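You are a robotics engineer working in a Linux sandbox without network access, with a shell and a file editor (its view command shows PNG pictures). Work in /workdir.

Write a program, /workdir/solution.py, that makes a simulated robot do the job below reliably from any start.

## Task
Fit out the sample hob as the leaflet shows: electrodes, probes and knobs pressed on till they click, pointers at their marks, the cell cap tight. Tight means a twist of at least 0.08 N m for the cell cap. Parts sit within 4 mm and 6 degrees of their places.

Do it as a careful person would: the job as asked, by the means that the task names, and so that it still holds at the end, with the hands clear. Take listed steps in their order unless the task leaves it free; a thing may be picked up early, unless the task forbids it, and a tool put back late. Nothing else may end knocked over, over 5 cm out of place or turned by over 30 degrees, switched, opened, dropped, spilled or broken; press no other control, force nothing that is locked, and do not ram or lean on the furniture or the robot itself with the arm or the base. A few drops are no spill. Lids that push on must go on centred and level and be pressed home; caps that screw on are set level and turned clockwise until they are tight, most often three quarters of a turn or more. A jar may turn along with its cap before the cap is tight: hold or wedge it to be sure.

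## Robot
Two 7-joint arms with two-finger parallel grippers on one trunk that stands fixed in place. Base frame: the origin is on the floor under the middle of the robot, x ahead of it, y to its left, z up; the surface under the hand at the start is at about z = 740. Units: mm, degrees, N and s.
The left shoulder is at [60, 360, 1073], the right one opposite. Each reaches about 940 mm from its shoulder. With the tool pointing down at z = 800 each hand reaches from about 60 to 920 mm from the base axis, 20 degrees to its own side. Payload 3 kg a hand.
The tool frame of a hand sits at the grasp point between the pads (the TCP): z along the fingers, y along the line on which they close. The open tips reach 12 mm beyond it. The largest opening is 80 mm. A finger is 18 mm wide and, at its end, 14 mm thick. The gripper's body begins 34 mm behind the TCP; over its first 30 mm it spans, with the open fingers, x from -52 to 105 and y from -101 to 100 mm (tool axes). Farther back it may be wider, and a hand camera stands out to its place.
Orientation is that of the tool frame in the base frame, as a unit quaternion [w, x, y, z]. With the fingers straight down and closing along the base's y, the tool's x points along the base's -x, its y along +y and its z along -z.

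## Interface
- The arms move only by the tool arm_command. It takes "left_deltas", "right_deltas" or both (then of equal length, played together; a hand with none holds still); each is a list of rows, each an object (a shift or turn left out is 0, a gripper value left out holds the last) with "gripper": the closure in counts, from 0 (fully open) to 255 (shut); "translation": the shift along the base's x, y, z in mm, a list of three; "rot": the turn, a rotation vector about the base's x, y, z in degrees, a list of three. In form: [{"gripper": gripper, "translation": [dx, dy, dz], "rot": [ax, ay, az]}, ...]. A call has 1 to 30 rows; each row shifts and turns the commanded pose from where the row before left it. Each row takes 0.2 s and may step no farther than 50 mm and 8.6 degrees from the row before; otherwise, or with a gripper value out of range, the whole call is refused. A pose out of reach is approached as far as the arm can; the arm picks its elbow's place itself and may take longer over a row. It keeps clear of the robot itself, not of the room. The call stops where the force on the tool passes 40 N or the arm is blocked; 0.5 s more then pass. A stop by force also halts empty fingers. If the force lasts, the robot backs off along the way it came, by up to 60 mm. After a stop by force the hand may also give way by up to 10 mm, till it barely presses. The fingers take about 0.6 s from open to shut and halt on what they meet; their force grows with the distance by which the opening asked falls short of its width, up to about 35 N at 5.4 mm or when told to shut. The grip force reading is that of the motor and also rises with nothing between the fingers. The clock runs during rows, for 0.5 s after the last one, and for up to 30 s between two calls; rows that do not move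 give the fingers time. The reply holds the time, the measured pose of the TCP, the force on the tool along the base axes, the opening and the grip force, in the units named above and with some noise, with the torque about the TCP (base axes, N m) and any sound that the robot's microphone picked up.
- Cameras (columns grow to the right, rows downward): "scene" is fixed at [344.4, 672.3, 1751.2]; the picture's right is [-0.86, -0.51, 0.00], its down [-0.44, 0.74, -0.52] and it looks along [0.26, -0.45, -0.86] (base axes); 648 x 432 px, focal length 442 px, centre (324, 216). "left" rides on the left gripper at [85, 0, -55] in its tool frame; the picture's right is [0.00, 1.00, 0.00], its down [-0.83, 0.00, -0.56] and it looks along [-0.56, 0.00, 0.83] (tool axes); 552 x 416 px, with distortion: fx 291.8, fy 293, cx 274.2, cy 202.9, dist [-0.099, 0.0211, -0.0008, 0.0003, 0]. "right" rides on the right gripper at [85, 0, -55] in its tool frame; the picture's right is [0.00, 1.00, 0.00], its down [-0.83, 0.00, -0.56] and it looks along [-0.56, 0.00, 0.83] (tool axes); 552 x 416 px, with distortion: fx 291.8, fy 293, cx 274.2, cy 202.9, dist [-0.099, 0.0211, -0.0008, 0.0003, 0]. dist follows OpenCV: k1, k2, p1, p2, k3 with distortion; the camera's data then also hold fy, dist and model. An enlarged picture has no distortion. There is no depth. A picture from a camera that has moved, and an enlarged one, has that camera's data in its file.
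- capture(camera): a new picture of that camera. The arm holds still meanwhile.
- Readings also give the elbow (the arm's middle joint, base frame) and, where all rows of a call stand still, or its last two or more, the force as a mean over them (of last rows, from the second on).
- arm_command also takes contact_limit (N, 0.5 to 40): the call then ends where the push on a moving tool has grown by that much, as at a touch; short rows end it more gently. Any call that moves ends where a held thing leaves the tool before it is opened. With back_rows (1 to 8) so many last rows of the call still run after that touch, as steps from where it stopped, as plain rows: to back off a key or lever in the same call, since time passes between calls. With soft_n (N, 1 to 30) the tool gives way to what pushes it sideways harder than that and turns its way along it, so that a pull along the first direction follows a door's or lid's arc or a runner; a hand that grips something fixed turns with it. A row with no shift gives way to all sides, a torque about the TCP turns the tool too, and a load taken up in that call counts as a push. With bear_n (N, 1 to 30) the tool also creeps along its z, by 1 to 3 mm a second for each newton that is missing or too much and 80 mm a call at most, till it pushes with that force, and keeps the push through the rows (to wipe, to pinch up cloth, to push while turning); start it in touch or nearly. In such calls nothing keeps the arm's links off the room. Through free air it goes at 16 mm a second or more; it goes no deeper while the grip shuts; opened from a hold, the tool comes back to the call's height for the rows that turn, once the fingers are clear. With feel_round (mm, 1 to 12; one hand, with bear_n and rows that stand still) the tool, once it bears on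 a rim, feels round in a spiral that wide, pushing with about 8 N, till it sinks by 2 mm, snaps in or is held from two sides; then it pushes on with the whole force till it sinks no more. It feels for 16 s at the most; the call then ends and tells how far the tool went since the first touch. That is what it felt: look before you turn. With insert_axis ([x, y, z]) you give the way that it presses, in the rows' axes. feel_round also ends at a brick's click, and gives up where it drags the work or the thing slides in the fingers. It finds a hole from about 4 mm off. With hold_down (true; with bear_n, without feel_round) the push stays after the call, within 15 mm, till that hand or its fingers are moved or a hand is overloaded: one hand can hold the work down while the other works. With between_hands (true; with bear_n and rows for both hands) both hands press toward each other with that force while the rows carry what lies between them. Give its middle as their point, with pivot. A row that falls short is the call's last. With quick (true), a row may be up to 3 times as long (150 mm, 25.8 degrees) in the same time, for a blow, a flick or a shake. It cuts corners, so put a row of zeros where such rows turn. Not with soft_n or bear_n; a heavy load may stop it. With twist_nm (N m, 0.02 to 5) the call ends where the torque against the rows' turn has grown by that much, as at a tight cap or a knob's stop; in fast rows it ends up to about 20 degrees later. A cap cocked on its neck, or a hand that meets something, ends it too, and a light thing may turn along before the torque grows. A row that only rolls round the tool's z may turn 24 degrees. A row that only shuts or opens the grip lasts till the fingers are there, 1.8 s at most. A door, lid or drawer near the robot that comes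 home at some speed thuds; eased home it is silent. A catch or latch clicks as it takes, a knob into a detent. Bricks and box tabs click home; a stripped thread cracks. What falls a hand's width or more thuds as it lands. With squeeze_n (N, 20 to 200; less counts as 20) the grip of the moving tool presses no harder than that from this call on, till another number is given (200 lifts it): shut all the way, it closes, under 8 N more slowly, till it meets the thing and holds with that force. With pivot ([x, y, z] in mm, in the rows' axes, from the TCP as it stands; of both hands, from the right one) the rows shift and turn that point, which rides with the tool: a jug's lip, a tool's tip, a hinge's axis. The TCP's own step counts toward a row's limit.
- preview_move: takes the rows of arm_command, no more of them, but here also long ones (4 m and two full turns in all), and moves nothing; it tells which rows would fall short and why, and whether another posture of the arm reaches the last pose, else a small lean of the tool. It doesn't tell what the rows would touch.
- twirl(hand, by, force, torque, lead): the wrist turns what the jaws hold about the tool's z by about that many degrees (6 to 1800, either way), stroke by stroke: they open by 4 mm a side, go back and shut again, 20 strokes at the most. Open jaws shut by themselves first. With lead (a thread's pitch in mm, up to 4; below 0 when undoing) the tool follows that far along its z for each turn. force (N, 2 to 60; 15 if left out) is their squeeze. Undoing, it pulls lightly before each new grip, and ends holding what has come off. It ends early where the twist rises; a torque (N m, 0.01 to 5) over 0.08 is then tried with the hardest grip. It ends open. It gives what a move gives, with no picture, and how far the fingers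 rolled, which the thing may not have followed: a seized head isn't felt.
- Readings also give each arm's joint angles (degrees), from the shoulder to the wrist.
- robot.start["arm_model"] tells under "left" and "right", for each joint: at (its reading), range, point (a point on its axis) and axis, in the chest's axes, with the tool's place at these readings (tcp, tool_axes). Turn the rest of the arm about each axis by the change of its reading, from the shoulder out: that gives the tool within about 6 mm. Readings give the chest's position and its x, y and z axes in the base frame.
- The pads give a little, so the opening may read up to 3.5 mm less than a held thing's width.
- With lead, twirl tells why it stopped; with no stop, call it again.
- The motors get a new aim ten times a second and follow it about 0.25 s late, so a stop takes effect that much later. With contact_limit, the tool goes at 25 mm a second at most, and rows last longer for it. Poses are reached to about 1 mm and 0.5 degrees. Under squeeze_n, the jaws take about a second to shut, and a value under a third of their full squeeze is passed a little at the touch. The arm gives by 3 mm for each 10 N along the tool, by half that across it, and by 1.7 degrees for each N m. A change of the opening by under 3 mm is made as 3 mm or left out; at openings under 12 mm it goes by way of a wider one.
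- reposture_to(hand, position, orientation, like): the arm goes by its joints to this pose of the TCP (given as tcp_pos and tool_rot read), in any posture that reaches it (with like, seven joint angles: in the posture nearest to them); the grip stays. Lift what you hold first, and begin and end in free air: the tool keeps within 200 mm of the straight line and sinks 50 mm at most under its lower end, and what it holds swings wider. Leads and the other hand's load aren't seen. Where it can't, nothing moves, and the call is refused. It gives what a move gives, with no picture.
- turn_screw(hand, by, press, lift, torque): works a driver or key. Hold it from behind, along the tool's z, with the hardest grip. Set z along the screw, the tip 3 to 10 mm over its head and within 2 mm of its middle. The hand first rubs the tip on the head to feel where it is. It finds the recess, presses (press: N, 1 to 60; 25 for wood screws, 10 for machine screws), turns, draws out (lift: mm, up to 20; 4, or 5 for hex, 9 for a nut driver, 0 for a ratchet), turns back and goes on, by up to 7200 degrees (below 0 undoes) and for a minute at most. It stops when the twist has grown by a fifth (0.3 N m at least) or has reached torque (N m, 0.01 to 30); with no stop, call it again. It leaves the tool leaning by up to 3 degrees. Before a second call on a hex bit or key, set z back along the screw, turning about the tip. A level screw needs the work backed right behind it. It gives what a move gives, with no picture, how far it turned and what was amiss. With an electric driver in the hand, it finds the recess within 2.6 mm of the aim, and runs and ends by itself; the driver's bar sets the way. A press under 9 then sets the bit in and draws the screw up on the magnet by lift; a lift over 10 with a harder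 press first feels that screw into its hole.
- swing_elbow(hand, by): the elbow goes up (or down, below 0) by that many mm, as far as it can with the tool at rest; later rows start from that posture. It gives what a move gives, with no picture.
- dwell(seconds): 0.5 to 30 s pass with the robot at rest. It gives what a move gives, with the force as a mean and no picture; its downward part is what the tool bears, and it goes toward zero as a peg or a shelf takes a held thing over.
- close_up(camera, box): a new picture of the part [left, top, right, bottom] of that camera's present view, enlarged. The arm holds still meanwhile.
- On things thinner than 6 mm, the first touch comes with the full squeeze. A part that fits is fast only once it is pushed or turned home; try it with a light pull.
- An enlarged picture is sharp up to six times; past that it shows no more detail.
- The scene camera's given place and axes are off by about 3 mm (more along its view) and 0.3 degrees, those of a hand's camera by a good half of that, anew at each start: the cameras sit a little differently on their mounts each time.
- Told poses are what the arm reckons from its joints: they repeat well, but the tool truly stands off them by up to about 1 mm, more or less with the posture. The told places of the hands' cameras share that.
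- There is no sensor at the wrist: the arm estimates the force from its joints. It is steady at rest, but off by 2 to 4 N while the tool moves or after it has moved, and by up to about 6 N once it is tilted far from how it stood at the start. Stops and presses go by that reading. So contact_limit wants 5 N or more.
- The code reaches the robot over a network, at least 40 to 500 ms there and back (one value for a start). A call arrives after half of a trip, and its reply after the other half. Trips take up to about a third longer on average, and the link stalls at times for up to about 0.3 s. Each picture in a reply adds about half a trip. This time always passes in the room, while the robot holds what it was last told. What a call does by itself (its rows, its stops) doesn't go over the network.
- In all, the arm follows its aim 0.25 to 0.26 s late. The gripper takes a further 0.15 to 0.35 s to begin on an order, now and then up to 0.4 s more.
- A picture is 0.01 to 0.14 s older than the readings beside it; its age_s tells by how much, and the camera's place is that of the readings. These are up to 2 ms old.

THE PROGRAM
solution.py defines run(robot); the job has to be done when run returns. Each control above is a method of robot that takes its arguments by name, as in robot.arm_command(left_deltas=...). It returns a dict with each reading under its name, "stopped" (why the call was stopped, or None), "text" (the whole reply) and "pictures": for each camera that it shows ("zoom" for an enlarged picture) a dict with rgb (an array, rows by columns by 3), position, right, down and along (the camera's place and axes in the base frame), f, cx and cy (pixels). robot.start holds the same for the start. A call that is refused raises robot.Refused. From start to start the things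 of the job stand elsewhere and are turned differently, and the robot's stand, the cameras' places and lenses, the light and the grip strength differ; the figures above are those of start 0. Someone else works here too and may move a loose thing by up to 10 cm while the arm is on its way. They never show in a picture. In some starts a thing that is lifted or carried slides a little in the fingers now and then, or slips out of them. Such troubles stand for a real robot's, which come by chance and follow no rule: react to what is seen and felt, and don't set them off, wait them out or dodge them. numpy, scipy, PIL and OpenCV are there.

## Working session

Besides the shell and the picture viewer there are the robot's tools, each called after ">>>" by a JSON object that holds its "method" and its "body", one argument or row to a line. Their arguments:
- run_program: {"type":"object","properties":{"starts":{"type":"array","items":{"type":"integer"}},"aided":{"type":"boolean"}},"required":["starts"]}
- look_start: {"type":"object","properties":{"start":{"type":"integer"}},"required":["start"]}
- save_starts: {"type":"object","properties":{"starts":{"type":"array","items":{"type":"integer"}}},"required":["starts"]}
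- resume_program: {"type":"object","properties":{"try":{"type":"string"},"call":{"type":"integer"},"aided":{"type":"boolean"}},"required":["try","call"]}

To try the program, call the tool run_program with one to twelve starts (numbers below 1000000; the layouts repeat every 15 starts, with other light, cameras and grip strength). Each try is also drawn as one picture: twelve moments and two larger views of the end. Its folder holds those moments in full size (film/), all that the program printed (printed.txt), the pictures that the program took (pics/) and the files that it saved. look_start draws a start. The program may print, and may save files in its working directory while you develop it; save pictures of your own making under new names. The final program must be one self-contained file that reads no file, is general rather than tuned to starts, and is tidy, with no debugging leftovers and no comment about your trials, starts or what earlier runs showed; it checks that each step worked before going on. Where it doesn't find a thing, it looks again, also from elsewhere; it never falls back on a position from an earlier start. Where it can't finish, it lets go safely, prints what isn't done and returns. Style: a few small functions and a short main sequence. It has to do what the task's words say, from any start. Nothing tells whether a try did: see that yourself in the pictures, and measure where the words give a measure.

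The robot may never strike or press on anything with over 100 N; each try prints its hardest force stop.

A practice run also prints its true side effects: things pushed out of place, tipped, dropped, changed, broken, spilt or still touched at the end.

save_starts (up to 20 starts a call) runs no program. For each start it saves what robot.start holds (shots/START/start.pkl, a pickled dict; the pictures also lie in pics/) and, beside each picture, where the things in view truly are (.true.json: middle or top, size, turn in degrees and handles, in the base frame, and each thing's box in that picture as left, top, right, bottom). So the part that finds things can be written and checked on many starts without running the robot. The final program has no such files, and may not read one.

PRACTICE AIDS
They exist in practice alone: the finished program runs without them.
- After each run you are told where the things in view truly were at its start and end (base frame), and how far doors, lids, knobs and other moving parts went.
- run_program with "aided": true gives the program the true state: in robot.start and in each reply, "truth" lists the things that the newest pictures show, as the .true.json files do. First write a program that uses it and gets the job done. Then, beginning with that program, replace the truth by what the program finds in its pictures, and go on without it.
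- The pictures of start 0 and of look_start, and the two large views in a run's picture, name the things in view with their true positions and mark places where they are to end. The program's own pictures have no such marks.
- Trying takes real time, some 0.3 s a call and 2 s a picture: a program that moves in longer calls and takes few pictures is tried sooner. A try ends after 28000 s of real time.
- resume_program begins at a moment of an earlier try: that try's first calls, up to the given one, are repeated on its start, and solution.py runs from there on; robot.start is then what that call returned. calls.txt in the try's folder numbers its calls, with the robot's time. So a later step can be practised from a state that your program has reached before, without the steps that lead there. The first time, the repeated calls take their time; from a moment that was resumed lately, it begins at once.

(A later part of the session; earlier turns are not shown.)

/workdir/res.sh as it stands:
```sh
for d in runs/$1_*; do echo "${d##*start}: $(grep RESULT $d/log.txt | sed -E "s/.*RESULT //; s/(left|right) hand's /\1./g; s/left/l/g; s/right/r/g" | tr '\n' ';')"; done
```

```bash
cd /workdir; cat src/d_bench.py
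```

```text
# ------------------------------------------------------------------ the bench

TABLE, HOB_HEIGHT = 740, 58


@dataclass
class Hold:
    """How a shape is gripped: at radius from its axis and between the heights low and high,
    across width, with the hand's heading turned by turn from the way to that spot.  The jaws
    open by gap more for taking it and by release for leaving it; they close to squeeze.  From
    drop above its seat downwards, it is on its guide; a snug one is felt onto that guide.
    A push of click makes it snap in."""
    radius: float
    low: float
    high: float
    width: float
    turn: float = 0
    tilts: tuple = (0,)
    gap: float = 12
    release: float = 9
    squeeze: float = 0
    drop: float = 4.5
    snug: bool = False
    click: float = 0


STEEP = (0, 10, 15, 20, 25, 30, 35, 40, 45)
HOLDS = {
    PROBE: Hold(0, 22, 36, 11, tilts=STEEP[:5], drop=12, snug=True, click=18),
    ELECTRODE: Hold(0, 22, 36, 11, tilts=STEEP[:5], drop=6, snug=True, click=20),
    CENTRE_CAP: Hold(0, 3, 15, 28, tilts=STEEP, drop=7),
    PAN: Hold(68.6, 4.5, 14, 3, turn=90, gap=16, release=11, drop=7),
    CROWN: Hold(0, 19.7, 26, 66, tilts=STEEP, gap=14, release=12),
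    RING: Hold(39.5, 5.3, 13, 11, turn=90, release=6),
    SUPPORT: Hold(54, 44, 58, 6, turn=180, tilts=STEEP, gap=20, release=14, drop=7),
    CELL: Hold(0, 39.5, 48, 14, snug=True),
    CELL_CAP: Hold(0, 9, 26, 32, tilts=STEEP),
    SEAL: Hold(0, .8, 6, 44, gap=14, release=8, squeeze=36, drop=15, snug=True),
    KNOB: Hold(0, 5, 21, 36, drop=8, snug=True, click=28),
}


@dataclass(eq=False)
class Thing:
    shape: Shape
    place: np.ndarray
    axes: np.ndarray = field(default_factory=lambda: np.eye(3))

    @property
    def middle(self):
        return self.place + self.axes[:, 2] * self.shape.height / 2

    def bands(self):
        """Its upward faces as rows of x, y, inner radius, outer radius and height."""
        shape, (x, y, z) = self.shape, self.place
        if shape.slender:
            return [(x, y, 0, shape.radius, z + shape.height)]
        faces = zip(shape.profile, np.roll(shape.profile, -1, 0))
        rows = [(x, y, b[0], a[0], z + max(a[1], b[1])) for a, b in faces if b[0] < a[0]]
        for (radius, height), turn in product(shape.marks, range(0, 360, shape.period or 360)):
            rows.append((*(self.place + self.axes @ polar(radius, turn))[:2], 0, 4, z + height))
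        return rows

    def outline(self, margin=0):
        """Rings of points round its foot and its top."""
        top = max([self.shape.height] + [z for _, z in self.shape.marks])
        return self.place + self.shape.rings([0, top], margin) @ self.axes.T


@dataclass(eq=False)
class Part(Thing):
    """A loose thing.  Its seat lies at offset from a fixture; slot is its place in the rack.
    It is lost as long as it isn't known to stand upright at its place."""
    _: KW_ONLY
    arm: Arm
    fixture: Thing
    offset: np.ndarray = None
    seat_yaw: float = 0
    slot: np.ndarray = None
    lost: bool = False
    seated: bool = False

    @property
    def seat(self):
        return Thing(self.shape, self.fixture.place + self.offset, spun(self.seat_yaw))

    def sits(self):
        """Whether it stands level in its seat, and turned the right way."""
        seat, period = self.seat, self.shape.period
        turn = wrap(bearing(self.axes[:, 0]) - self.seat_yaw, period) if period else 0
        x, y, z = self.place - seat.place
        down = abs(z) < max(2.5, self.shape.radius / 15)
        return down and np.hypot(x, y) < 3.5 and tilt_of(self.axes) < 4 and abs(turn) < 4

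    def __str__(self):
        return f"{self.arm.side} hand's {self.shape.name}"


@dataclass
class Block:
    """A level block; middle lies on its top."""
    middle: np.ndarray
    yaw: float
    half: tuple

    def point(self, x, y, z=0):
        return self.middle + spun(self.yaw) @ [x, y, z]

    def covers(self, points, margin):
        local = (points[:, :2] - self.middle[:2]) @ spun(self.yaw)[:2, :2]
        return (abs(local) < np.add(self.half, margin)).all(1)

    def hides(self, thing, pose):
        """Whether it hides much of a thing from the camera of a hand in that pose."""
        return np.mean([(self.covers(ray, 0) & (ray[:, 2] < self.middle[2] - 2)).any()
                        for ray in np.linspace(thing.outline(), camera_of(pose), 60, axis=1)]) > .15


@dataclass
class Bench:
    """What is known of the work place."""
    arms: list
    hob: Block = None
    rack: Block = None
    things: list = field(default_factory=list)
    setbacks: int = 0

    @property
    def table(self):
        return self.hob.middle[2] - HOB_HEIGHT

    def other(self, arm):
        return self.arms[arm is self.arms[0]]

    def parts(self, *shapes):
        return [thing for thing in self.things if thing.shape in (shapes or HOLDS)]

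    def floor(self, points):
        """The spots on the table or on the hob under some points."""
        return np.c_[points[:, :2], self.table + HOB_HEIGHT * self.hob.covers(points, 0)]

    def relief(self, *without):
        """A function that gives the height of what stands within a margin of some points."""
        x, y, inner, outer, top = np.array(
            [band for thing in self.things if thing not in without for band in thing.bands()]).T

        def heights(points, margin):
            away = np.hypot(points[:, :1] - x, points[:, 1:2] - y)
            tops = np.where((away > inner - margin) & (away < outer + margin), top, self.table).max(1)
            for solid in (self.hob, self.rack):
                tops = np.maximum(tops, solid.middle[2] * solid.covers(points, margin))
            return tops
        return heights

    def slots_for(self, part):
        """The free places in the rack that take a part, its own first."""
        rods = self.parts(PROBE, ELECTRODE)
        slots = [part.slot] + [rod.slot for rod in rods if rod.seated and part in rods]
        return slots if part.shape.slender else []

    def spare_place(self, part):
        """A free patch nearby, on the table or on the hob, where a part can be stood aside.
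        Slender parts go by a corner of the hob, where the other hand has room to lean far over."""
        sign, relief = part.arm.sign, self.relief(part)
        if part.shape.slender:
            return self.hob.point(-96, 185 * sign)
        places = grid(np.arange(590, 790, 10), 100 + sign * np.arange(240, 500, 10), [self.table])
        if part.shape.small:
            places = np.vstack([places, self.hob.point(-10, 0), self.hob.point(-75, 165 * sign)])
        margins = part.shape.radius + np.array([5, 20, 35, 55, 80])
        crowding = sum(relief(places, margin) > places[:, 2] for margin in margins)
        return places[np.argmin(300 * crowding + np.linalg.norm(places - part.place, axis=1))]


# ------------------------------------------------------------------ planning

def pose_cost(arm, pose, opening, relief):
    """How awkward a pose is: infinite out of reach or where the hand would touch something."""
    if not arm.reaches(pose):
        return np.inf
    cost = 1.5 * max(0, arm.stretch(pose) - 695) + max(0, abs(arm.wrist_turn(pose)) - 140)
    points = arm.points(pose, opening)
    points = points[points[:, 2] < TABLE + 125]
    for margin, price in ((10, 3), (5, 8), (3, 15), (2, 15), (1, 40), (0, np.inf)):
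        points = points[points[:, 2] < relief(points, margin) + .3]
        if not len(points):
            break
        cost += price
    return cost


@dataclass
class Plan:
    cost: float = np.inf
    pose: np.ndarray = None
    opening: float = 0


class Load:
    """A part in the hand, with its place and axes in the tool's frame."""

    def __init__(self, arm, part, pose):
        self.arm, self.part = arm, part
        self.set(part, pose)

    def set(self, thing, pose):
        tool = axes_of(pose)
        self.place, self.axes = (thing.place - pose[:3]) @ tool, tool.T @ thing.axes

    def at(self, pose):
        tool = axes_of(pose)
        return Thing(self.part.shape, pose[:3] + tool @ self.place, tool @ self.axes)

    def square_up(self):
        """Notes that pads which close across the part draw its axis into their middle plane."""
        hold, up = HOLDS[self.part.shape], self.axes[:, 2]
        if not hold.radius and self.arm.holds(hold.width):
            turn = Rotation.align_vectors(up * [1, 0, 1], up)[0].as_matrix()
            self.place = (self.place - self.place @ up * (up - turn @ up)) * [1, 0, 1]
            self.axes = turn @ self.axes

    def pose_for(self, place, axes):
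        tool = axes @ self.axes.T
        return self.arm.unwound(pose_from(place - tool @ self.place, tool))


def plan_release(load, goal, turns, relief, coming_from):
    """The handiest of the poses in which the load stands at goal, turned by one of the turns."""
    arm, hold = load.arm, HOLDS[goal.shape]
    opening, best = hold.width + hold.release, Plan()
    for yaw in turns:
        pose = load.pose_for(goal.middle + spun(yaw) @ (goal.place - goal.middle), spun(yaw) @ goal.axes)
        cost = pose_cost(arm, raised(pose, 4), opening, relief) + abs(pose[3] - coming_from[3]) / 60
        if cost < best.cost:
            best = Plan(cost, pose, opening)
    return best


def pinch(point, heading, tilt, spin, height, short):
    """The pose in which the pads reach down to point, and so much of their height has its
    middle that far short of point."""
    pad = PAD @ axes_of(pose_at((0, 0, 0), 0, tilt, spin)).T
    lowest = pad[:, 2].min()
    lead = pad[pad[:, 2] < lowest + height, 0].mean() + short
    return pose_at(point - polar(lead, heading, lowest), heading, tilt, spin)


def grasps(part, tilt, spin, short):
    """The poses all round a part in which the pads grip it."""
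    hold = HOLDS[part.shape]
    for direction in range(0, 360, 90 if part.shape is SUPPORT else 15):
        point = part.place + polar(hold.radius, direction, hold.low)
        pose = pinch(point, direction + hold.turn, tilt, spin, hold.high - hold.low, short)
        yield part.arm.unwound(tipped(pose, part.axes, part.place))


def plan_grip(bench, part, goal, without=()):
    """The handiest grasp for taking a part to goal."""
    arm, hold, best = part.arm, HOLDS[part.shape], Plan()
    relief = bench.relief(part, *without)
    if tilt_of(part.axes) > 55:
        return best
    for short, gap, tilt, spin in product((0, 3, 6), (hold.gap, 5), hold.tilts, (180, 0)):
        price = 6 * short + 20 * (gap < hold.gap) + (tilt / 3 if spin else tilt)
        if price > best.cost or short and hold.radius:
            continue
        opening = hold.width + gap
        plans = [Plan(price + pose_cost(arm, pose, opening, relief) + abs(pose[3] - arm.pose[3]) / 60,
                      pose, opening) for pose in grasps(part, tilt, spin, short)]
        for plan in sorted(plans, key=lambda plan: plan.cost)[:None if part.shape.period else 1]:
            if plan.cost < best.cost:
                load = Load(arm, part, plan.pose)
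                plan.cost += plan_release(load, goal, part.shape.turns(15), relief, plan.pose).cost
                best = min(best, plan, key=lambda plan: plan.cost)
    return best


def plan_rescue(bench, arm, part):
    """The grasp across a fallen part from which a hand can turn it farthest towards upright."""
    relief, best = bench.relief(part), Plan()
    up, outline = part.axes[:, 2], part.outline()
    point = part.place + .6 * part.shape.height * up
    depths = np.array([1, .6]) * min(part.shape.radius - 1.2, 9)
    for short, depth, tilt, spin, heading in product(
            (0, 4, -4, 7, -7), depths, range(45, -1, -5), (0, 180), range(0, 360, 10)):
        pose = arm.unwound(pinch(point - [0, 0, depth], heading, tilt, spin, 2 * depth, short))
        camera_side, across, along = axes_of(pose).T
        short_of_upright = angle_between(-along, up) - (45 if camera_side @ up > 0 else 25)
        cost = (max(0, short_of_upright) + 1.5 * abs(angle_between(across, up) - 90) +
                4 * abs(short) + 15 * (depth < depths[0]))
        if cost < best.cost:
            opening = 2 * abs((outline - point) @ across).max() + 9
            plan = Plan(cost + pose_cost(arm, pose, opening, relief) / 5, pose, opening)
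            best = min(best, plan, key=lambda plan: plan.cost)
    return best


def headroom(bench, arm, pose, margin):
    """How far the hand and its load stand above what lies within margin of them."""
    points, without = np.vstack([arm.points(pose, opening) for opening in (20, 80)]), []
    if arm.load:
        held, without = arm.load.at(pose), [arm.load.part]
        discs = [held.outline(-share * held.shape.radius) for share in (0, .3, .7, 1)]
        points = np.vstack([points, *discs])
    return (points[:, 2] - bench.relief(*without)(points, margin)).min()


def travel(bench, arm, pose, **options):
    """Takes the hand up, over everything in between, and down to pose."""
    start, pose = arm.pose, arm.unwound(pose)
    level = max(p[2] + 18 - headroom(bench, arm, p, 18) for p in np.linspace(start, pose, 24))
    arm.go(raised(start, max(0, level - start[2])), raised(pose, max(0, level - pose[2])), pose,
           **options)


def look_from(bench, arm, pose, points=None):
    """Takes the open hand to a pose, or higher where that is tight, and takes a picture."""
    if bench.hob:
        travel(bench, arm, raised(pose, max(0, 20 - headroom(bench, arm, pose, 18))), rest=2, opening=80)
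    else:
        arm.go(pose, rest=2, opening=80)
    return arm.look(points)


def park(bench, arm):
    home = np.r_[620, 100 + 460 * arm.sign, 980, arm.pose[3], 0, 0]
    home[3] += np.clip(arm.wrist_turn(home), -120, 120) - arm.wrist_turn(home)
    travel(bench, arm, home) if bench.hob else arm.go(home)


def call_up(bench, arm):
    """Takes the other arm out of this one's way."""
    other = bench.other(arm)
    if other.pose[2] < 970 or abs(other.pose[1] - 100) < 380:
        park(bench, other)
    arm.untwist()
```

```bash
cd /workdir; cat src/e_find.py src/z_dev.py
```

```text
# ------------------------------------------------------------------ finding things

def overview(bench, arm, x, y, height=470):
    """A picture straight down on (x, y) from high above."""
    call_up(bench, arm)
    pose = camera_pose((x, y, TABLE), height, 0, 34, 180)
    pose[3] = arm.unwound(pose)[3]
    pose[3] += np.clip(arm.wrist_turn(pose), -145, 145) - arm.wrist_turn(pose)
    return look_from(bench, arm, pose)


def find_hob(view):
    """The hob, from the dark floors of its two burners."""
    turn = np.arange(0, 360, 20)
    pattern = polar(29, turn), np.vstack([polar(48, turn), polar(60, turn)])
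    places = grid(np.arange(500, 1000, 4), np.arange(-350, 550, 4), [TABLE + HOB_HEIGHT + 4])
    scores = match_colour(view, "dark", pattern, places)
    first, _ = peak(scores, places, 12)
    second, score = peak(scores * (abs(np.linalg.norm(places - first, axis=1) - 244) < 15), places, 12)
    if score < .4:
        raise Setback("can't see the hob")
    yaw = wrap(bearing(first - second) + 90, 180)
    return Block((first + second) / 2 - polar(35, yaw, 4), yaw, (125, 215))


def find_rack(view, hob):
    """The rack, a light strip on the mat."""
    places = grid(np.arange(500, 1000, 4), np.arange(-350, 550, 4), [TABLE + 4])
    places = places[~hob.covers(places, 15)]
    strip = grid([-15, 15], span(120, 20), [0])
    sides, ends = grid([-26, 26], span(120, 20), [0]), grid(span(14, 2), [-130, 130], [0])
    found = []
    for yaw in hob.yaw + span(20, 2.5):
        turned = [points @ spun(yaw).T for points in (strip, np.vstack([sides, ends]))]
        found.append((*peak(match_colour(view, "light", turned, places), places, 15), yaw))
    scores = np.array([score for _, score, _ in found])
    if scores.max() < .6:
        raise Setback("can't see the rack")
    yaw = peak(scores, np.array([[yaw] for *_, yaw in found]), 8)[0][0]
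    return Block(found[scores.argmax()][0], yaw, (20, 125))


def search(bench, part, view, within):
    """Looks in an overview for a part that stands upright on the table, that near to its place."""
    shape = part.shape
    places = grid(np.arange(500, 1000, 4), np.arange(-620, 820, 4), [bench.table])
    places = places[np.linalg.norm((places - view.eye)[:, :2], axis=1) < 420]
    places = places[~bench.hob.covers(places, .6 * shape.radius)]
    for other in set(bench.parts()) - {part}:
        if other.shape is shape or not other.lost:
            apart = shape.radius + other.shape.radius - 8
            places = places[np.linalg.norm(places - other.place, axis=1) > apart]
    scores = match_colour(view, shape.colour, colour_pattern(shape), places)
    place, score = peak(scores * (np.linalg.norm(places - part.place, axis=1) < within), places, 12)
    if score > (.6 if shape is SUPPORT else .77):
        part.place, part.axes, part.lost = place, spun(part.seat_yaw), False
        with suppress(Setback):
            part.axes = marked_axes(view, shape, place)


def look_round(bench, part):
    """Looks whether the loose parts round a lost one still stand where they stood."""
    view = overview(bench, part.arm, *np.clip(part.place[:2] - [30, 0], (620, -290), (790, 490)))
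    for other in bench.parts():
        if not other.lost and other.slot is None and other.place[2] < bench.table + 5:
            search(bench, other, view, 130)


def sightings(bench, part):
    """Places where a lost part may lie: where it was, then what overviews from all round suggest."""
    shape, arm, tried = part.shape, part.arm, [part.middle]
    yield tried[0]
    nearest = np.clip(part.place[:2] - [30, 0], (600, -330), (790, 530))
    for x, y in [nearest, *product((620, 790), 100 + arm.sign * np.array([180, 420, -60]))]:
        view, found = overview(bench, arm, x, y, 380), []
        for thing in bench.things:
            if thing is not part:
                view.blot(view.clear, thing.outline(1), .3)
        tint = cv2.dilate(view.colour(list(shape.stripes)[-1]), np.ones((25, 25)))
        for corner in grid(np.arange(max(520, x - 210), x + 210, 60), np.arange(y - 270, y + 270, 60)):
            spots = bench.floor(corner + grid(np.arange(0, 60, 3), np.arange(0, 60, 3)))
            if shape.bore > 10 or view.sample(tint, spots).any():
                found.append(best_of(match_pose([view], shape, spots, 22.5, 2), 1)[0])
        for _, *pose in best_of(found, 4):
            middle = Thing(shape, *pose).middle
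            if not near(middle, tried):
                tried.append(middle)
                yield middle


def vantage(arm, point, distance, tilt, spin):
    """A pose within reach from which the hand's camera sees point."""
    heading = bearing(point - arm.shoulder)
    pose = camera_pose(point, distance, heading, tilt, -arm.sign * spin)
    while arm.stretch(pose) > FULL_STRETCH:
        pose = shifted(pose, polar(-10, heading))
    return pose


def examine(bench, part, middle):
    """Looks at a place from two sides, and fits the part there in whatever way it may lie."""
    shape, arm = part.shape, part.arm
    spot, reach = bench.floor(middle[None])[0], max(shape.radius, shape.height / 2) + 28
    points = spot + [0, 0, 15] + reach * np.vstack([np.eye(3)[:2], -np.eye(3)[:2]])
    views = [look_from(bench, arm, vantage(arm, points.mean(0), 170 + reach, tilt, spin), points)
             for tilt, spin in ((25, 180), (15, 90))]
    return fit_anyhow(views, shape, spot), views[0]


def fit_anyhow(views, shape, spot):
    """The best fit of a shape at or above a spot, among those that show its colours."""
    spots = spot + grid(span(12.5, 2.5), span(12.5, 2.5), np.arange(0, 37, 4))
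    guesses = sorted(match_pose(views, shape, spots, 15, 1.5), key=lambda guess: tilt_of(guess[2]))
    fits = [fit_shape(views, shape, [place] * 2, axes, (3, 3, 3, 8, .01), 3)
            for _, alike in groupby(guesses, lambda guess: round(tilt_of(guess[2])))
            for _, place, axes in best_of(alike, 3)]
    stripes = stripes_in(views, shape)
    for fit in fits:
        shown = [view.sample(image, fit.place + points @ fit.axes.T) for view, image, points in stripes]
        fit.quality *= np.concatenate(shown).reshape(len(views), -1).max(0).mean() > .7
    return max(fits, key=lambda fit: fit.quality)


def track_down(bench, part):
    """Finds a lost part, and how it lies."""
    shape = part.shape
    own = [place for place in (part.seat.place, part.slot) if place is not None]
    sockets = [rod.seat for rod in bench.parts(PROBE, ELECTRODE)]
    lookalikes = [thing.place for thing in bench.things + sockets if thing is not part and
                  thing.shape.radius > shape.radius / 2 and not near(thing.place, own)]
    for middle in sightings(bench, part):
        fit, view = examine(bench, part, middle)
        note("EXAM", part, middle, fit.place, tilt_of(fit.axes), fit.quality)
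        sure = fit.quality > (.44 if shape.small else .38)
        if sure and not near(Thing(shape, fit.place, fit.axes).middle, lookalikes):
            break
    else:
        raise Setback(f"can't find the {part}")
    part.place, part.axes, part.lost = fit.place, fit.axes, True
    floor, tilt = bench.floor(fit.place[None])[0], tilt_of(fit.axes)
    if part.slot is not None and np.linalg.norm(part.slot - fit.place) < 9 and tilt < 12:
        part.place, part.axes, part.lost = part.slot, np.eye(3), False
    elif abs(floor[2] - fit.place[2]) < 3 and tilt < 5 and not near(fit.place, own[:1]):
        part.place, part.axes, part.lost = floor, np.eye(3), False
    if tilt_of(part.axes) < 55:
        part.axes = marked_axes(view, shape, part.place, part.axes)


def measure(view, shape, guess, reach):
    """Fits a shape that stands upright at the height of guess and within reach of it."""
    step = max(.6, reach / 8)
    places = guess + grid(span(reach, step), span(reach, step), [0])
    place, _ = peak(match_edges(view, shape, places, .6 * step), places, 2.5 * step)
    return fit_shape([view], shape, [place], np.eye(3), (3, 3, 0, 0, .01), 1 + step)


def calibrate(bench, arm, burner, fittings):
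    """Measures the hob's height by touch, and the burner and the camera's mount from three
    sides; then the fittings in the front row."""
    hob, heading = bench.hob, bearing(burner.place - arm.shoulder)
    call_up(bench, arm)
    views = []
    for spin, tilt in ((180, 22), (90, 20), (0, 15)):
        pose = camera_pose(burner.place + [0, 0, 12], 190, heading, tilt, -arm.sign * spin)
        views.append(look_from(bench, arm, pose, burner.outline(14)))
    spot = pose_at(hob.point(-35, 122 * arm.sign, TIP), heading)
    travel(bench, arm, raised(spot, 15), opening=30)
    if not arm.go(raised(spot, -12), step=3, contact_limit=6):
        raise Setback("didn't feel the hob's top")
    hob.middle[2] = burner.place[2] = arm.pose[2] - TIP
    guesses = [measure(view, BURNER, burner.place, 12).place for view in views]
    fit = fit_shape(views, BURNER, guesses, np.eye(3), (5, 5, 0, 0, 0, 1.5, 1.5, 2, .15, .15, .15))
    if fit.quality < .45:
        raise Setback("can't measure the burner")
    burner.place, arm.mount = fit.place, fit.mount
    middle = np.mean([fitting.place for fitting in fittings], 0)
    points = np.vstack([fitting.outline(20) for fitting in fittings])
    view = look_from(bench, arm, camera_pose(middle, 190, 0, 0, 0), points)
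    for fitting in fittings:
        fit = measure(view, fitting.shape, np.r_[fitting.place[:2], hob.middle[2]], 8)
        if fit.quality < .4:
            raise Setback(f"can't measure the {fitting.shape.name}")
        fitting.place = fit.place
    return views[0]


def copper_first(view, places):
    """The indices of places, those that show the most copper first."""
    around = np.vstack([polar(4.3, np.arange(0, 360, 30), z) for z in (0, -4)])
    return np.argsort(-view.sample(view.colour("copper"), places[:, None] + around).mean(1))


def list_burner_parts(hob, arm, burner, shaft):
    """The parts of one side that start on the table, with their seats."""
    def part(shape, fixture, height, yaw=0):
        return Part(shape, hob.point(-60, 380 * arm.sign), arm=arm, fixture=fixture,
                    offset=[0, 0, height], seat_yaw=hob.yaw + yaw, lost=True)

    pan, crown = part(PAN, burner, 0), part(CROWN, burner, 5)
    return [pan, crown, part(CENTRE_CAP, burner, 22), part(RING, crown, 19), part(SUPPORT, pan, 0, 45),
            part(SEAL, shaft, 0), part(KNOB, shaft, 7)]


def survey(bench):
    """Finds the hob, its fittings and all the parts."""
    left, right = arms = bench.arms
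    x = 660 + (0, 40, -40)[bench.setbacks % 3]
    bench.hob, bench.things = None, []
    wide = {right: overview(bench, right, x, -290), left: overview(bench, left, x, 490)}
    middle = overview(bench, left, x, 100)
    hob = find_hob(middle)
    rack = find_rack(middle, hob)
    bench.hob, bench.rack = hob, rack
    neck = Thing(NECK, hob.point(-90, 0))
    cell = Part(CELL, rack.point(0, 0), arm=left, fixture=neck, offset=[0, 0, -26], slot=rack.point(0, 0))
    loose = [Part(CELL_CAP, hob.point(160, 240), arm=left, fixture=neck, offset=[0, 0, 7], lost=True)]
    bench.things += [neck, cell, Thing(CELL_HOLDER, cell.slot)]
    bench.things += [Thing(ROD_HOLDER, rack.point(0, y)) for y in (-95, -50, 50, 95)]
    fittings = {}
    for arm in arms:
        burner = Thing(BURNER, hob.point(35, 122 * arm.sign))
        shaft = Thing(SHAFT, hob.point(-90, 75 * arm.sign))
        fittings[arm] = burner, [shaft, neck] if arm is left else [shaft]
        slots = np.array([rack.point(0, y * arm.sign, 2) for y in (50, 95)])
        slots = slots[copper_first(middle, slots + [0, 0, 34])]
        bench.things += [burner, shaft] + [Part(shape, slot, arm=arm, fixture=burner, slot=slot)
                                           for shape, slot in zip((PROBE, ELECTRODE), slots)]
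        loose += list_burner_parts(hob, arm, burner, shaft)
    for part in loose:
        for view in (wide[part.arm], middle):
            if part.lost:
                search(bench, part, view, 350)
        bench.things.append(part)
    for arm in reversed(arms):
        view = calibrate(bench, arm, *fittings[arm])
        offsets = polar(np.array([-21.5, 21.5]), hob.yaw, 2)
        offsets = offsets[copper_first(view, fittings[arm][0].place + offsets + [0, 0, 9])]
        for rod, offset in zip([rod for rod in bench.parts(PROBE, ELECTRODE) if rod.arm is arm], offsets):
            rod.offset = offset
    for part in loose:
        if part.lost:
            track_down(bench, part)


import pickle, re, traceback
np.set_printoptions(precision=1, suppress=True, linewidth=200)
LOG = open("log.txt", "w"); CALLS = open("moves.txt", "w"); STATE = {"n": 0, "reply": None}
def note(*a):
    t = STATE.get("t", 0)
    print(f"{t:.0f}s c{STATE.get('c',0)} p{STATE['n']}", *[round(float(x), 2) if isinstance(x, (float, np.floating)) else x for x in a], file=LOG, flush=True)
class Spy:
    def __init__(s, robot): s.r = robot; s.start = robot.start; s.Refused = robot.Refused
    def __getattr__(s, name):
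        def call(**k):
            r = getattr(s.r, name)(**k); STATE["reply"] = r; STATE["t"] = r.get("time_s", STATE.get("t", 0)); STATE["c"] = STATE.get("c", 0) + 1
            side = k.get("hand") or ("left" if "left_deltas" in k else "right")
            if "time_s" in r and name not in ("capture", "close_up"): print(STATE["c"], round(r["time_s"]), name[:7], side, len(k.get(side + "_deltas", [])), k.get("contact_limit", ""), *[np.array(r[f"{side}_{x}"]) for x in ("tcp_pos", "wrist_force", "opening", "gripper_force")], np.round(r[side + "_joint angles"]).astype(int), "STOP" if r["stopped"] else "", file=CALLS, flush=True)
            for l in r["text"].split("\n") if "time_s" in r else ():
                if l.strip() and not re.match(r"(time_s|left_|right_|chest|left joints|right joints)", l) and "as much as was asked" not in l and "stops so far" not in l and "it sank and bears" not in l and "since the first touch" not in l: note("  !", l[:200])
            return r
        return call
_init = View.__init__
def _view(s, picture, pose, opening, mount, mat=None):
    _init(s, picture, pose, opening, mount, mat); STATE["n"] += 1; s.n = STATE["n"]
    pickle.dump(dict(picture, pose=pose, opening=opening, mount=mount, mat=s.mat, truth=STATE["reply"].get("truth")), open(f"v{s.n}.pkl", "wb"))
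View.__init__ = _view
_fit = fit_shape
FITS = []
def fit_shape(views, shape, place, axes, freedom, *a, **k):
    f = _fit(views, shape, place, axes, freedom, *a, **k)
    FITS.append(dict(views=[v.n for v in views], shape=shape.name, guess=np.mean(place,0), freedom=freedom, place=f.place, axes=f.axes, mount=f.mount, q=f.quality))
    pickle.dump(FITS, open("fits.pkl", "wb"))
    if shape.name in ("burner", "neck", "shaft") and freedom[2] == 0: note("FIT", shape.name, f.place, f.mount.round(2).tolist(), f.quality)
    return f
_print = print
def print(*a, **k):
    if k.get("file") or a[0] == "CRASH" or not str(a[0]).startswith("Setback"): _print(*a, **k)
#EXP
_run = run
def run(robot):
    spy = Spy(robot)
    if "truth" in robot.start: spy.close_up(camera="scene", box=[0, 0, 30, 20])
    try: _run(spy)
    except Exception: note(traceback.format_exc()); print("CRASH")
    finally:
        if "truth" in robot.start:
            for box in ([0, 0, 648, 432],):
                note("END", [(t["name"], t["centre"], t["yaw"], t["tilt"]) for t in STATE["reply"].get("truth", [])])
```

```bash
cd /workdir; cat src/b_vision.py
```

```text
# ------------------------------------------------------------------ vision

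CAMERA_AT = np.array([85, 0, -55.])
CAMERA_AXES = np.array([[0, 1, 0], [-.827, 0, -.562], [-.562, 0, .827]])
MAT_TINT = np.array([.51, 1, .79])


def camera_of(pose):
    return pose[:3] + axes_of(pose) @ CAMERA_AT


class View:
    """A picture of a hand's camera, with the hand's pose and opening at that moment."""

    def __init__(self, picture, pose, opening, mount, mat=None):
        self.pose, self.opening = pose, opening
        self.rgb = cv2.GaussianBlur(np.float32(picture["rgb"]), (0, 0), 1) + 2
        u, _, vt = np.linalg.svd([picture["right"], picture["down"], picture["along"]])
        self.told_axes = u @ vt
        self.focal = np.array([picture["f"], picture.get("fy", picture["f"])])
        self.centre = np.array([picture["cx"], picture["cy"]]) - .5
        self.distortion = picture.get("dist", [0] * 5)
        self.mount(mount)
        red, green, blue = self.rgb.transpose(2, 0, 1)
        greens = self.rgb[(green > 1.5 * red) & (green > blue) & (green > 50)]
        self.mat = np.median(greens, 0) if mat is None or len(greens) > .1 * red.size else mat

    def mount(self, error):
        """Corrects the camera's place on the hand and its told axes by a shift and a turn."""
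        self.eye = camera_of(self.pose) + error[:3] @ self.told_axes
        self.axes = rotation(error[3:]) @ self.told_axes

    def project(self, points):
        q = (points - self.eye) @ self.axes.T
        x, y = (np.clip(q[..., i] / np.maximum(q[..., 2], 1), -1.3, 1.3) for i in (0, 1))
        k1, k2, p1, p2, _ = self.distortion
        r2 = x * x + y * y
        gain = 1 + r2 * (k1 + r2 * k2) + 2 * (p1 * y + p2 * x)
        return np.stack([x * gain + p2 * r2, y * gain + p1 * r2], -1) * self.focal + self.centre

    def sample(self, image, points):
        """The values of image where points show, and 0 outside it."""
        uv = np.float32(self.project(points))
        rows = uv.reshape(-1, uv.shape[-2], 2)
        parts = [cv2.remap(image, rows[i:i + 30000], None, cv2.INTER_LINEAR)
                 for i in range(0, len(rows), 30000)]
        return np.concatenate(parts).reshape(uv.shape[:-1] + image.shape[2:])

    @cached_property
    def clear(self):
        """1 in the picture, but 0 where the fingers show."""
        mask = np.ones(self.rgb.shape[:2], np.float32)
        for side in (1, -1):
            finger = (FINGER + [0, self.opening / 2, 0]) * [1, side, 1]
            self.blot(mask, self.pose[:3] + finger @ axes_of(self.pose).T)
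        return mask

    def blot(self, mask, points, value=0):
        cv2.fillConvexPoly(mask, cv2.convexHull(np.int32(self.project(points))), value)

    def colour(self, name):
        """Which pixels have that colour, with the green mat as the reference."""
        red, green, blue = np.log(self.rgb / self.mat * MAT_TINT).transpose(2, 0, 1)
        warmth, yellow = red - green, green - blue
        plain = (warmth > -.36) & (warmth < .25) & (yellow < .3)
        return self.clear * ({
            "light": plain & (green > -.4),
            "dark": (warmth > -.5) & (warmth < .3) & (green < -.45),
            "gold": (warmth > -.15) & (warmth < .45) & (yellow > .4),
            "brass": (warmth > -.12) & (warmth < .25) & (yellow > .15),
            "blue": yellow < -.4,
            "copper": (warmth > .25) & (yellow > .15),
            "red": (warmth > .6) & (yellow < .3),
            "warm": warmth > .4,
            "mat": warmth < -.4}[name])

    @cached_property
    def edges(self):
        """For each pixel that lies on an edge, the unit vector at twice that edge's angle."""
        gy, gx = np.gradient(np.log(self.rgb + 20), axis=(0, 1))
        doubled = np.stack([(gx * gx - gy * gy).sum(2), (2 * gx * gy).sum(2)], -1)
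        return doubled / (np.linalg.norm(doubled, axis=2, keepdims=True) + .02 ** 2)

    def behind_fingers(self, points):
        x, y, z = np.moveaxis((points - self.pose[:3]) @ axes_of(self.pose), -1, 0)
        gap = abs(y) - self.opening / 2
        return (abs(x) < 11) & (gap > -1) & (gap < 17 - np.minimum(z, 0)) & (z < 14)


def colour_pattern(shape):
    """Rings of points on a shape's top, which have its colour, and beside it, which haven't."""
    turn = np.arange(0, 360, 15)
    radii = shape.bore + (shape.radius - shape.bore) * np.array([.3, .5, .7])
    on = np.vstack([polar(r, turn, shape.tops[int(r * 4)]) for r in radii])
    margin = 3 + .4 * shape.height
    radii = [r for r in (shape.radius + margin, shape.bore - margin) if r > 0]
    return on, np.vstack([polar(r, turn, shape.height / 2) for r in radii])


def match_colour(view, colour, pattern, places):
    """How well a pattern's points show that colour, and lack it, at each of the places."""
    image = cv2.GaussianBlur(view.colour(colour), (0, 0), 1)
    on, off = (view.sample(image, places[:, None] + points).mean(1) for points in pattern)
    return on * (1 - off)


def peak(scores, places, within):
    """The middle of the highest hill of scores, and its height."""
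    hill = np.linalg.norm(places - places[scores.argmax()], axis=1) < within
    weights = hill * np.maximum(scores - .9 * scores.max(), 0) + 1e-12
    return weights @ places / weights.sum(), scores.max()


def marked_axes(view, shape, place, axes=np.eye(3)):
    """A shape's axes, turned the way that its pointer or arms point."""
    if not shape.marks:
        return axes
    angles = np.arange(0, shape.period, .5)
    turns = angles[:, None] + np.arange(0, 360, shape.period)
    points = np.hstack([polar(r, turns, z) for r, z in shape.marks]) @ axes.T + place
    share = view.sample(view.colour(shape.mark_colour), points).mean(1)
    if share.max() < .4:
        raise Setback(f"can't see how the {shape.name} is turned")
    weights = np.maximum(share - .7 * share.max(), 0)
    return axes @ spun(bearing(weights @ polar(1, angles * 360 / shape.period)) * shape.period / 360)


def visible_rims(view, shape, place, axes):
    """Points on those edges of a shape that show in a view, and their directions."""
    eye, points, along = (view.eye - place) @ axes, [], []
    for (radius, z), (next_radius, next_z) in zip(shape.profile, np.roll(shape.profile, -1, 0)):
        turn = np.linspace(0, 360, int(min(6 * radius, 84)), endpoint=False)
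        points.append(polar(radius, turn, z))
        along.append(polar(1, turn + 90))
        if 0 < radius < np.hypot(*eye[:2]) and next_z > z + 2:
            sides = bearing(eye) + np.array([-1, 1]) * np.degrees(np.arccos(radius / np.hypot(*eye[:2])))
            sides, heights = grid(sides, np.arange(z + 1, next_z, 1.5)).T
            points.append(polar(np.interp(heights, (z, next_z), (radius, next_radius)), sides, heights))
            along.append(np.tile([0, 0, 1], (len(points[-1]), 1)))
    points, along = np.vstack(points), np.vstack(along)
    sight = eye - points
    sight /= np.linalg.norm(sight, axis=1, keepdims=True)
    rays = points[:, None] + np.geomspace(1, 70, 40)[:, None] * sight[:, None]
    hidden = shape.contains(rays) | view.behind_fingers(place + rays @ axes.T)
    uv = view.project(place + points @ axes.T)
    shown = ~hidden.any(1) & (uv > 4).all(1) & (uv < np.subtract(view.rgb.shape[1::-1], 5)).all(1)
    return points[shown], along[shown]


def image_normals(view, points, along):
    step = view.project(points + .01 * along) - view.project(points)
    return step[:, ::-1] * [1, -1] / np.linalg.norm(step, axis=1, keepdims=True)


def pixel_size(view, place):
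    return (place - view.eye) @ view.axes[2] / view.focal[0]


def match_edges(view, shape, places, blur, axes=np.eye(3)):
    """How well a shape's edges agree with the picture's, at each of the places."""
    middle = places.mean(0)
    points, along = (a @ axes.T for a in visible_rims(view, shape, middle, axes))
    if len(points) < 12:
        return np.zeros(len(places))
    nx, ny = image_normals(view, middle + points, along).T
    edges = cv2.GaussianBlur(view.edges, (0, 0), blur / pixel_size(view, middle))
    seen = view.sample(edges, places[:, None] + points)
    return (seen[..., 0] * (nx * nx - ny * ny) + seen[..., 1] * 2 * nx * ny).mean(1)


def stripes_in(views, shape):
    """For each view and each of a shape's colours: the view, where it shows that colour, and
    points of the shape that have it."""
    return [(view, view.colour(colour), points) for view in views for colour, points in shape.stripes.items()]


def match_pose(views, shape, spots, step, blur):
    """For each way that a shape may lie on one of the spots, its best score, place and axes."""
    stripes = stripes_in(views, shape)
    for axes in shape.attitudes(step):
        rims = shape.rings([0, shape.height]) @ axes.T
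        places = spots - [*rims.mean(0)[:2], rims[:, 2].min()]
        scores = np.prod([match_edges(view, shape, places, blur, axes).clip(0) for view in views] +
                         [view.sample(image, places[:, None] + points @ axes.T).mean(1) + .15
                          for view, image, points in stripes], 0)
        yield scores.max(), places[scores.argmax()], axes


def best_of(guesses, count):
    return sorted(guesses, key=lambda guess: -guess[0])[:count]


def nearest_edges(view, shape, place, axes, within):
    """Pairs a shape's edge points with the picture's edges next to them."""
    points, along = visible_rims(view, shape, place, axes)
    world = place + points @ axes.T
    normals = image_normals(view, world, along @ axes.T)
    offsets = span(max(2.5, within / pixel_size(view, place)), .25)
    uv = view.project(world)[:, None] + offsets[:, None] * normals[:, None]
    shades = np.stack([map_coordinates(plane, [uv[..., 1], uv[..., 0]], order=1, mode="nearest")
                       for plane in np.log(view.rgb + 20).transpose(2, 0, 1)], -1)
    slopes = uniform_filter1d(np.linalg.norm(np.gradient(shades, .25, axis=1), axis=2), 5, mode="mirror")
    best, rows = slopes.argmax(1), np.arange(len(points))
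    weights = np.clip(slopes[rows, best] / .04 - .25, 0, 1) * (best > 1) * (best < len(offsets) - 2)
    return points, uv[rows, best], normals, weights


@dataclass
class Fit:
    place: np.ndarray
    axes: np.ndarray
    mount: np.ndarray
    quality: float


def fit_shape(views, shape, guesses, axes, freedom, within=1.5):
    """Fits a shape to the edges in views, from a guess at its place for each.  Freedom tells
    how far off its x, y and z, its tilt, its scale and, if it goes on, the six numbers of the
    camera's mount may be."""
    freedom, place, level = np.insert(freedom, 3, freedom[3]), np.mean(guesses, 0), axes

    def unpack(x, scaled=True):
        values = np.r_[x * freedom, np.zeros(6)]
        for view in views if len(freedom) > 6 else ():
            view.mount(values[6:12])
        turned = level @ rotation([*values[3:5], 0]) * (1 + values[5] * scaled)
        return place + values[:3], turned, values[6:12]

    def misses(x):
        at, axes, _ = unpack(x)
        return np.concatenate([((view.project(at + points @ axes.T) - uv) * normals).sum(1)
                               for view, (points, uv, normals, _) in zip(views, pairs)])

    x = np.zeros(len(freedom))
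    for reach in within * np.array([1, .7, .45, .3, .3]):
        pairs = [nearest_edges(view, shape, guess, axes, reach) for view, guess in zip(views, guesses)]
        weights = np.concatenate([pair[3] for pair in pairs])
        if reach == within and len(views) > 1:
            x = least_squares(lambda x: np.r_[misses(x) * weights / 4, x], x).x
        x = least_squares(lambda x: np.r_[misses(x) * weights, x], x, loss="cauchy",
                          f_scale=.8, max_nfev=12).x
        at, axes, _ = unpack(x)
        guesses = [at] * len(views)
    agree = (abs(misses(x)) < 1.2) & (weights > .1)
    return Fit(*unpack(x, False), agree.sum() / max(len(agree), 20))
```

```bash
cd /workdir; sq() { sed -E "s/(left|right) hand's //g; s/  +/ /g; s/\[ /[/g; s/ \]/]/g; s/^[0-9]+s //" | cut -c1-150; }; grep -n "" runs/035_start96/log.txt | tail -48 | sq; tail -40 runs/035_start96/moves.txt | sq
```

```text
90:474s c241 p56 HELD flame ring [0.2 -0.1 0.2] [-0.2 0. 0.] 0.88 open 11.4 29.6
91:479s c243 p56 DOWN flame ring 3.01 entry 14.0 [-0.1 -0.2 3. 0.1 -0.3 -0.2] [-1.1 2.5 0.]
92:483s c247 p57 SEAT flame ring [-0.6 -0.2 0.] 0.75 [-0.2 -0.3 0.7] 0.33 0.76 0
93:486s c249 p58 LOC pan support [0.3 0.8 -0.] 0.92
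94:486s c249 p58 PLAN pan support [825.3 432.8 739.2] 0.05 [785.7 396.1 795.7 -137.1 0. 0.] 26 left
95:492s c253 p59 HELD pan support [0.2 -0.2 -1.1] [-0. -0.1 0.] 0.94 open 5.3 29.0
96:497s c256 p60 HELD pan support [-2.1 -0.1 1.7] [-0. -2.7 0.] 0.93 open 5.3 29.3
97:504s c258 p60 DOWN pan support 5.28 entry 45.0 [0.3 0.5 5.3 -0.1 0.3 0.2] [-1.3 1.8 -1.8]
98:508s c262 p61 SEAT pan support [-1. -0.5 -0.] 0.79 [-0.9 0.6 0.7] 2.92 0.82 0
99:515s c265 p62 LOC pan support [-0.8 2.6 0.] 0.91
100:515s c265 p62 PLAN pan support [864.1 -244.1 740.] 0.08 [823. -279.1 796.5 40.5 0. 0.] 26 right
101:520s c269 p63 HELD pan support [0.9 0.2 -1.7] [-0. -0.1 -0.] 0.73 open 5.3 29.0
102:525s c272 p64 HELD pan support [2.1 -0.1 2.5] [-0.1 2.3 0.] 0.75 open 5.3 29.0
103:532s c274 p64 DOWN pan support 1.0 entry 45.0 [1.1 0.6 1. -0.1 0. 0.4] [0.8 -0.1 1.9]
104:537s c278 p65 SEAT pan support [1.3 1.1 -0.] 0.59 [1.1 0.9 0.4] 0.37 0.62 0
105:543s c281 p66 LOC cell [-2. -0.7 -0.] 0.67
106:543s c281 p66 PLAN cell [586.6 98.7 744.] 0.0 [586.6 98.7 796. -135. 0. 0.] 26 left
107:558s c288 p66 DOWN cell 3.5 entry 38.0 [-0.8 0.1 3.5 -0.1 0. 0.3] [-1.3 0.9 -1.7]
108:565s c292 p67 LOC cell cap [3.5 -0.5 -0.] 0.68
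109:565s c292 p67 PLAN cell cap [944. 456.1 739.2] 45.79 [941.4 456.1 763.4 -180. 45. 0.] 44 left
110:572s c296 p68 HELD cell cap [-0.1 -0.8 -0.1] [-0.1 0. -0.1] 0.95 open 30.8 29.1
111:578s c299 p69 HELD cell cap [-0.3 -1.1 -0.3] [0.3 -0.8 0.3] 0.85 open 30.8 28.8
112:582s c301 p69 DOWN cell cap 5.44 entry 17.0 [-0.1 -0.6 5.4 -0.3 -0.2 -0.4] [0.5 2. 1.4]
113:584s c303 p70 HELD cell cap [-0. -1. -0.] [0.3 0. 0.4] 0.9 open 30.8 29.0
114:590s c305 p70 DOWN cell cap 4.74 entry 17.0 [0.9 0.3 4.7 0.1 0.1 0.] [1.7 1.9 -0.2]
115:592s c307 p71 HELD cell cap [0.1 -0.8 0.1] [-0.1 0. -0.1] 0.97 open 30.8 28.8
116:596s c309 p71 DOWN cell cap 4.43 entry 17.0 [1. 0. 4.4 0.1 0.1 0.2] [1. 1.8 1.3]
117:601s c313 p72 SEAT cell cap [-3.1 1.9 -0.] 0.5 [-2.8 1.7 -1.3] 0.57 0.55 0
118:677s c317 p72 ! fingers rolled: 1140.0
119:677s c317 p72 ! strokes: 7
120:677s c317 p72 TWIRL [684.2 99.7 831. -241.2 0.1 -0.1] None
121:677s c317 p72 SETBACK cell cap the cell cap isn't tight yet
122:764s c328 p72 ! fingers rolled: 1140.0
123:764s c328 p72 ! strokes: 7
124:764s c328 p72 TWIRL [685.2 100.6 832.1 -240.8 0.7 0.] None
125:764s c328 p72 SETBACK cell cap the cell cap isn't tight yet
126:849s c339 p72 ! fingers rolled: 1140.0
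127:849s c339 p72 ! strokes: 7
128:849s c339 p72 TWIRL [684.7 100.6 830.8 -240.7 -0.2 -0.1] None
129:849s c339 p72 SETBACK cell cap the cell cap isn't tight yet
130:935s c350 p72 ! fingers rolled: 1140.0
131:935s c350 p72 ! strokes: 7
132:935s c350 p72 TWIRL [684.3 100.7 831.2 -240.8 0.1 0.6] None
133:935s c350 p72 SETBACK cell cap the cell cap isn't tight yet
134:1020s c361 p72 ! fingers rolled: 1140.0
135:1020s c361 p72 ! strokes: 7
136:1020s c361 p72 TWIRL [685.1 101.1 831.5 -240.8 0.7 0.3] None
137:1020s c361 p72 SETBACK cell cap the cell cap isn't tight yet
331 768 arm_com left 3 [685.3 100.5 876.5] [-0.4 -0.5 -3.] 59.7 0.1 [-15 46 45 96 -39 54 -196] 
332 769 arm_com right 3 [620.1 -359.2 994.9] [-1.1 1.3 4.8] 79.4 0.1 [13 7 -13 122 2 51 -46] 
333 770 arm_com right 1 [620.1 -359.2 994.9] [-1.4 1.2 4.8] 79.4 0.0 [13 7 -13 122 2 51 -46] 
334 771 arm_com right 1 [620.1 -359.1 1010.1] [0.6 0.1 2.5] 79.4 0.1 [13 6 -13 121 2 54 -46] 
335 778 arm_com left 30 [681.9 100.2 864.7] [-0.5 0.7 -0.5] 47.9 0.1 [15 36 8 98 -7 46 -8] 
336 780 arm_com left 6 [682.1 100. 856.6] [-0.3 1.9 -0.2] 47.9 0.1 [21 37 2 98 -2 45 24] 
337 782 arm_com left 3 6 [682.6 101.4 830.3] [-1. 1.4 -0.3] 47.9 0.0 [21 40 2 98 -2 43 24] 
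338 783 arm_com left 1 [683. 101.5 830.2] [0. -0.5 -1.] 31.2 29.3 [21 40 2 97 -2 43 24] 
339 849 twirl left 0 [684.7 100.6 830.8] [0. 1.7 -0.1] 48.3 0.0 [-13 51 43 94 -42 52 -195] 
340 850 arm_com left 3 [684.7 100.6 830.8] [-0.1 1.6 -0.1] 48.3 0.0 [-13 51 43 94 -42 52 -195] 
341 852 arm_com left 1 [684.7 100.6 830.8] [-0.2 1.8 0.1] 60.0 0.0 [-13 51 43 94 -42 52 -195] 
342 853 arm_com left 3 [685.1 100.9 875.5] [0.3 1. -1.8] 60.0 0.0 [-15 47 46 95 -39 55 -196] 
343 854 arm_com right 3 [619.9 -359.2 1010.2] [0.8 0.2 2.9] 79.4 0.0 [13 6 -13 121 2 54 -46] 
344 856 arm_com right 1 [619.9 -359.2 1010.2] [0.7 0.5 2.7] 79.4 0.1 [13 6 -13 121 2 54 -46] 
345 856 arm_com right 1 [619.9 -359.2 1024.8] [-0.9 -0.1 3.] 79.4 0.0 [13 5 -13 120 1 56 -46] 
346 863 arm_com left 30 [682. 100. 863.9] [1.2 1. -1.5] 48.3 0.0 [15 36 9 98 -7 46 -7] 
347 865 arm_com left 6 [681.7 100.8 856.4] [0.5 -0.4 1.5] 48.3 0.0 [20 37 3 98 -2 45 24] 
348 867 arm_com left 3 6 [682.5 101.4 830.1] [0.8 -0.2 1.4] 48.3 0.0 [20 40 2 97 -2 43 24] 
349 869 arm_com left 1 [682.6 101.4 829.8] [0. 0.7 0.8] 31.2 29.1 [20 40 2 97 -2 43 24] 
350 935 twirl left 0 [684.3 100.7 831.2] [0.4 -0.5 0.3] 48.3 0.1 [-13 50 42 95 -42 52 -194] 
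351 936 arm_com left 3 [684.3 100.7 831.2] [0.4 -0.4 0.1] 48.3 0.0 [-13 50 42 95 -42 52 -194] 
352 937 arm_com left 1 [684.3 100.7 831.2] [0.5 -0.4 0.2] 60.0 0.1 [-13 50 42 95 -42 52 -194] 
353 939 arm_com left 3 [684.4 100.5 875.5] [0.1 0.6 -2.] 60.0 0.1 [-15 46 45 95 -39 56 -196] 
354 940 arm_com right 3 [619.7 -359.1 1024.8] [-0.2 1.3 3.8] 79.4 0.0 [13 5 -13 120 1 56 -46] 
355 941 arm_com right 1 [619.7 -359.1 1024.8] [-0.3 1.4 3.7] 79.4 0.0 [13 5 -13 120 1 56 -46] 
356 942 arm_com right 1 [619.5 -359.1 1040.2] [-0.7 -0.9 2.7] 79.4 0.0 [13 4 -13 119 1 58 -46] 
357 949 arm_com left 30 [684.4 99.6 863.8] [-0.6 1.6 -0.5] 48.3 0.1 [15 37 9 97 -8 46 -7] 
358 951 arm_com left 6 [684.5 100.4 855.7] [-0.4 1. 1.2] 48.3 0.0 [20 37 3 97 -2 45 24] 
359 953 arm_com left 3 6 [682.9 101.3 830.3] [2.4 0.5 2.1] 48.3 0.1 [20 40 2 97 -3 43 24] 
360 954 arm_com left 1 [682.9 101.1 830.4] [2.2 -0.8 1.6] 30.8 28.9 [20 40 2 97 -3 43 24] 
361 1020 twirl left 0 [685.1 101.1 831.5] [-0.6 0.1 -0.3] 47.9 0.0 [-13 50 42 95 -42 51 -194] 
362 1022 arm_com left 3 [685.1 101.1 831.5] [-0.3 0.2 -0.5] 47.9 0.1 [-13 50 42 95 -42 51 -194] 
363 1023 arm_com left 1 [685.1 101.1 831.5] [-0.6 0.1 -0.3] 60.0 0.1 [-13 50 42 95 -42 51 -194] 
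364 1024 arm_com left 3 [685.9 101. 876.1] [-0.3 0.5 -1.] 60.0 0.1 [-15 46 45 96 -39 55 -196] 
365 1026 arm_com right 3 [619.7 -359.2 1040.2] [-0.2 1.1 3.1] 79.4 0.0 [13 4 -13 119 1 58 -46] 
366 1026 arm_com right 1 [619.7 -359.2 1040.2] [-0.1 1.2 3.1] 79.4 0.0 [13 4 -13 119 1 58 -46] 
367 1028 arm_com right 1 [620. -359.3 1055.4] [-1.3 0.4 2.9] 79.4 0.0 [13 3 -13 117 1 60 -46] 
368 1034 arm_com left 30 [643.4 388.3 942.2] [0.5 -1. -1.2] 60.0 0.1 [-16 15 13 119 -4 46 -31] 
369 1039 arm_com left 18 [617.7 561.5 981.8] [2.3 0.5 -1.2] 60.0 0.0 [-13 13 -7 115 2 51 74] 
370 1040 arm_com right 2 [619.7 -360.5 979.4] [0.1 1.1 3.5] 79.4 0.0 [12 8 -12 122 2 49 -47] 
```

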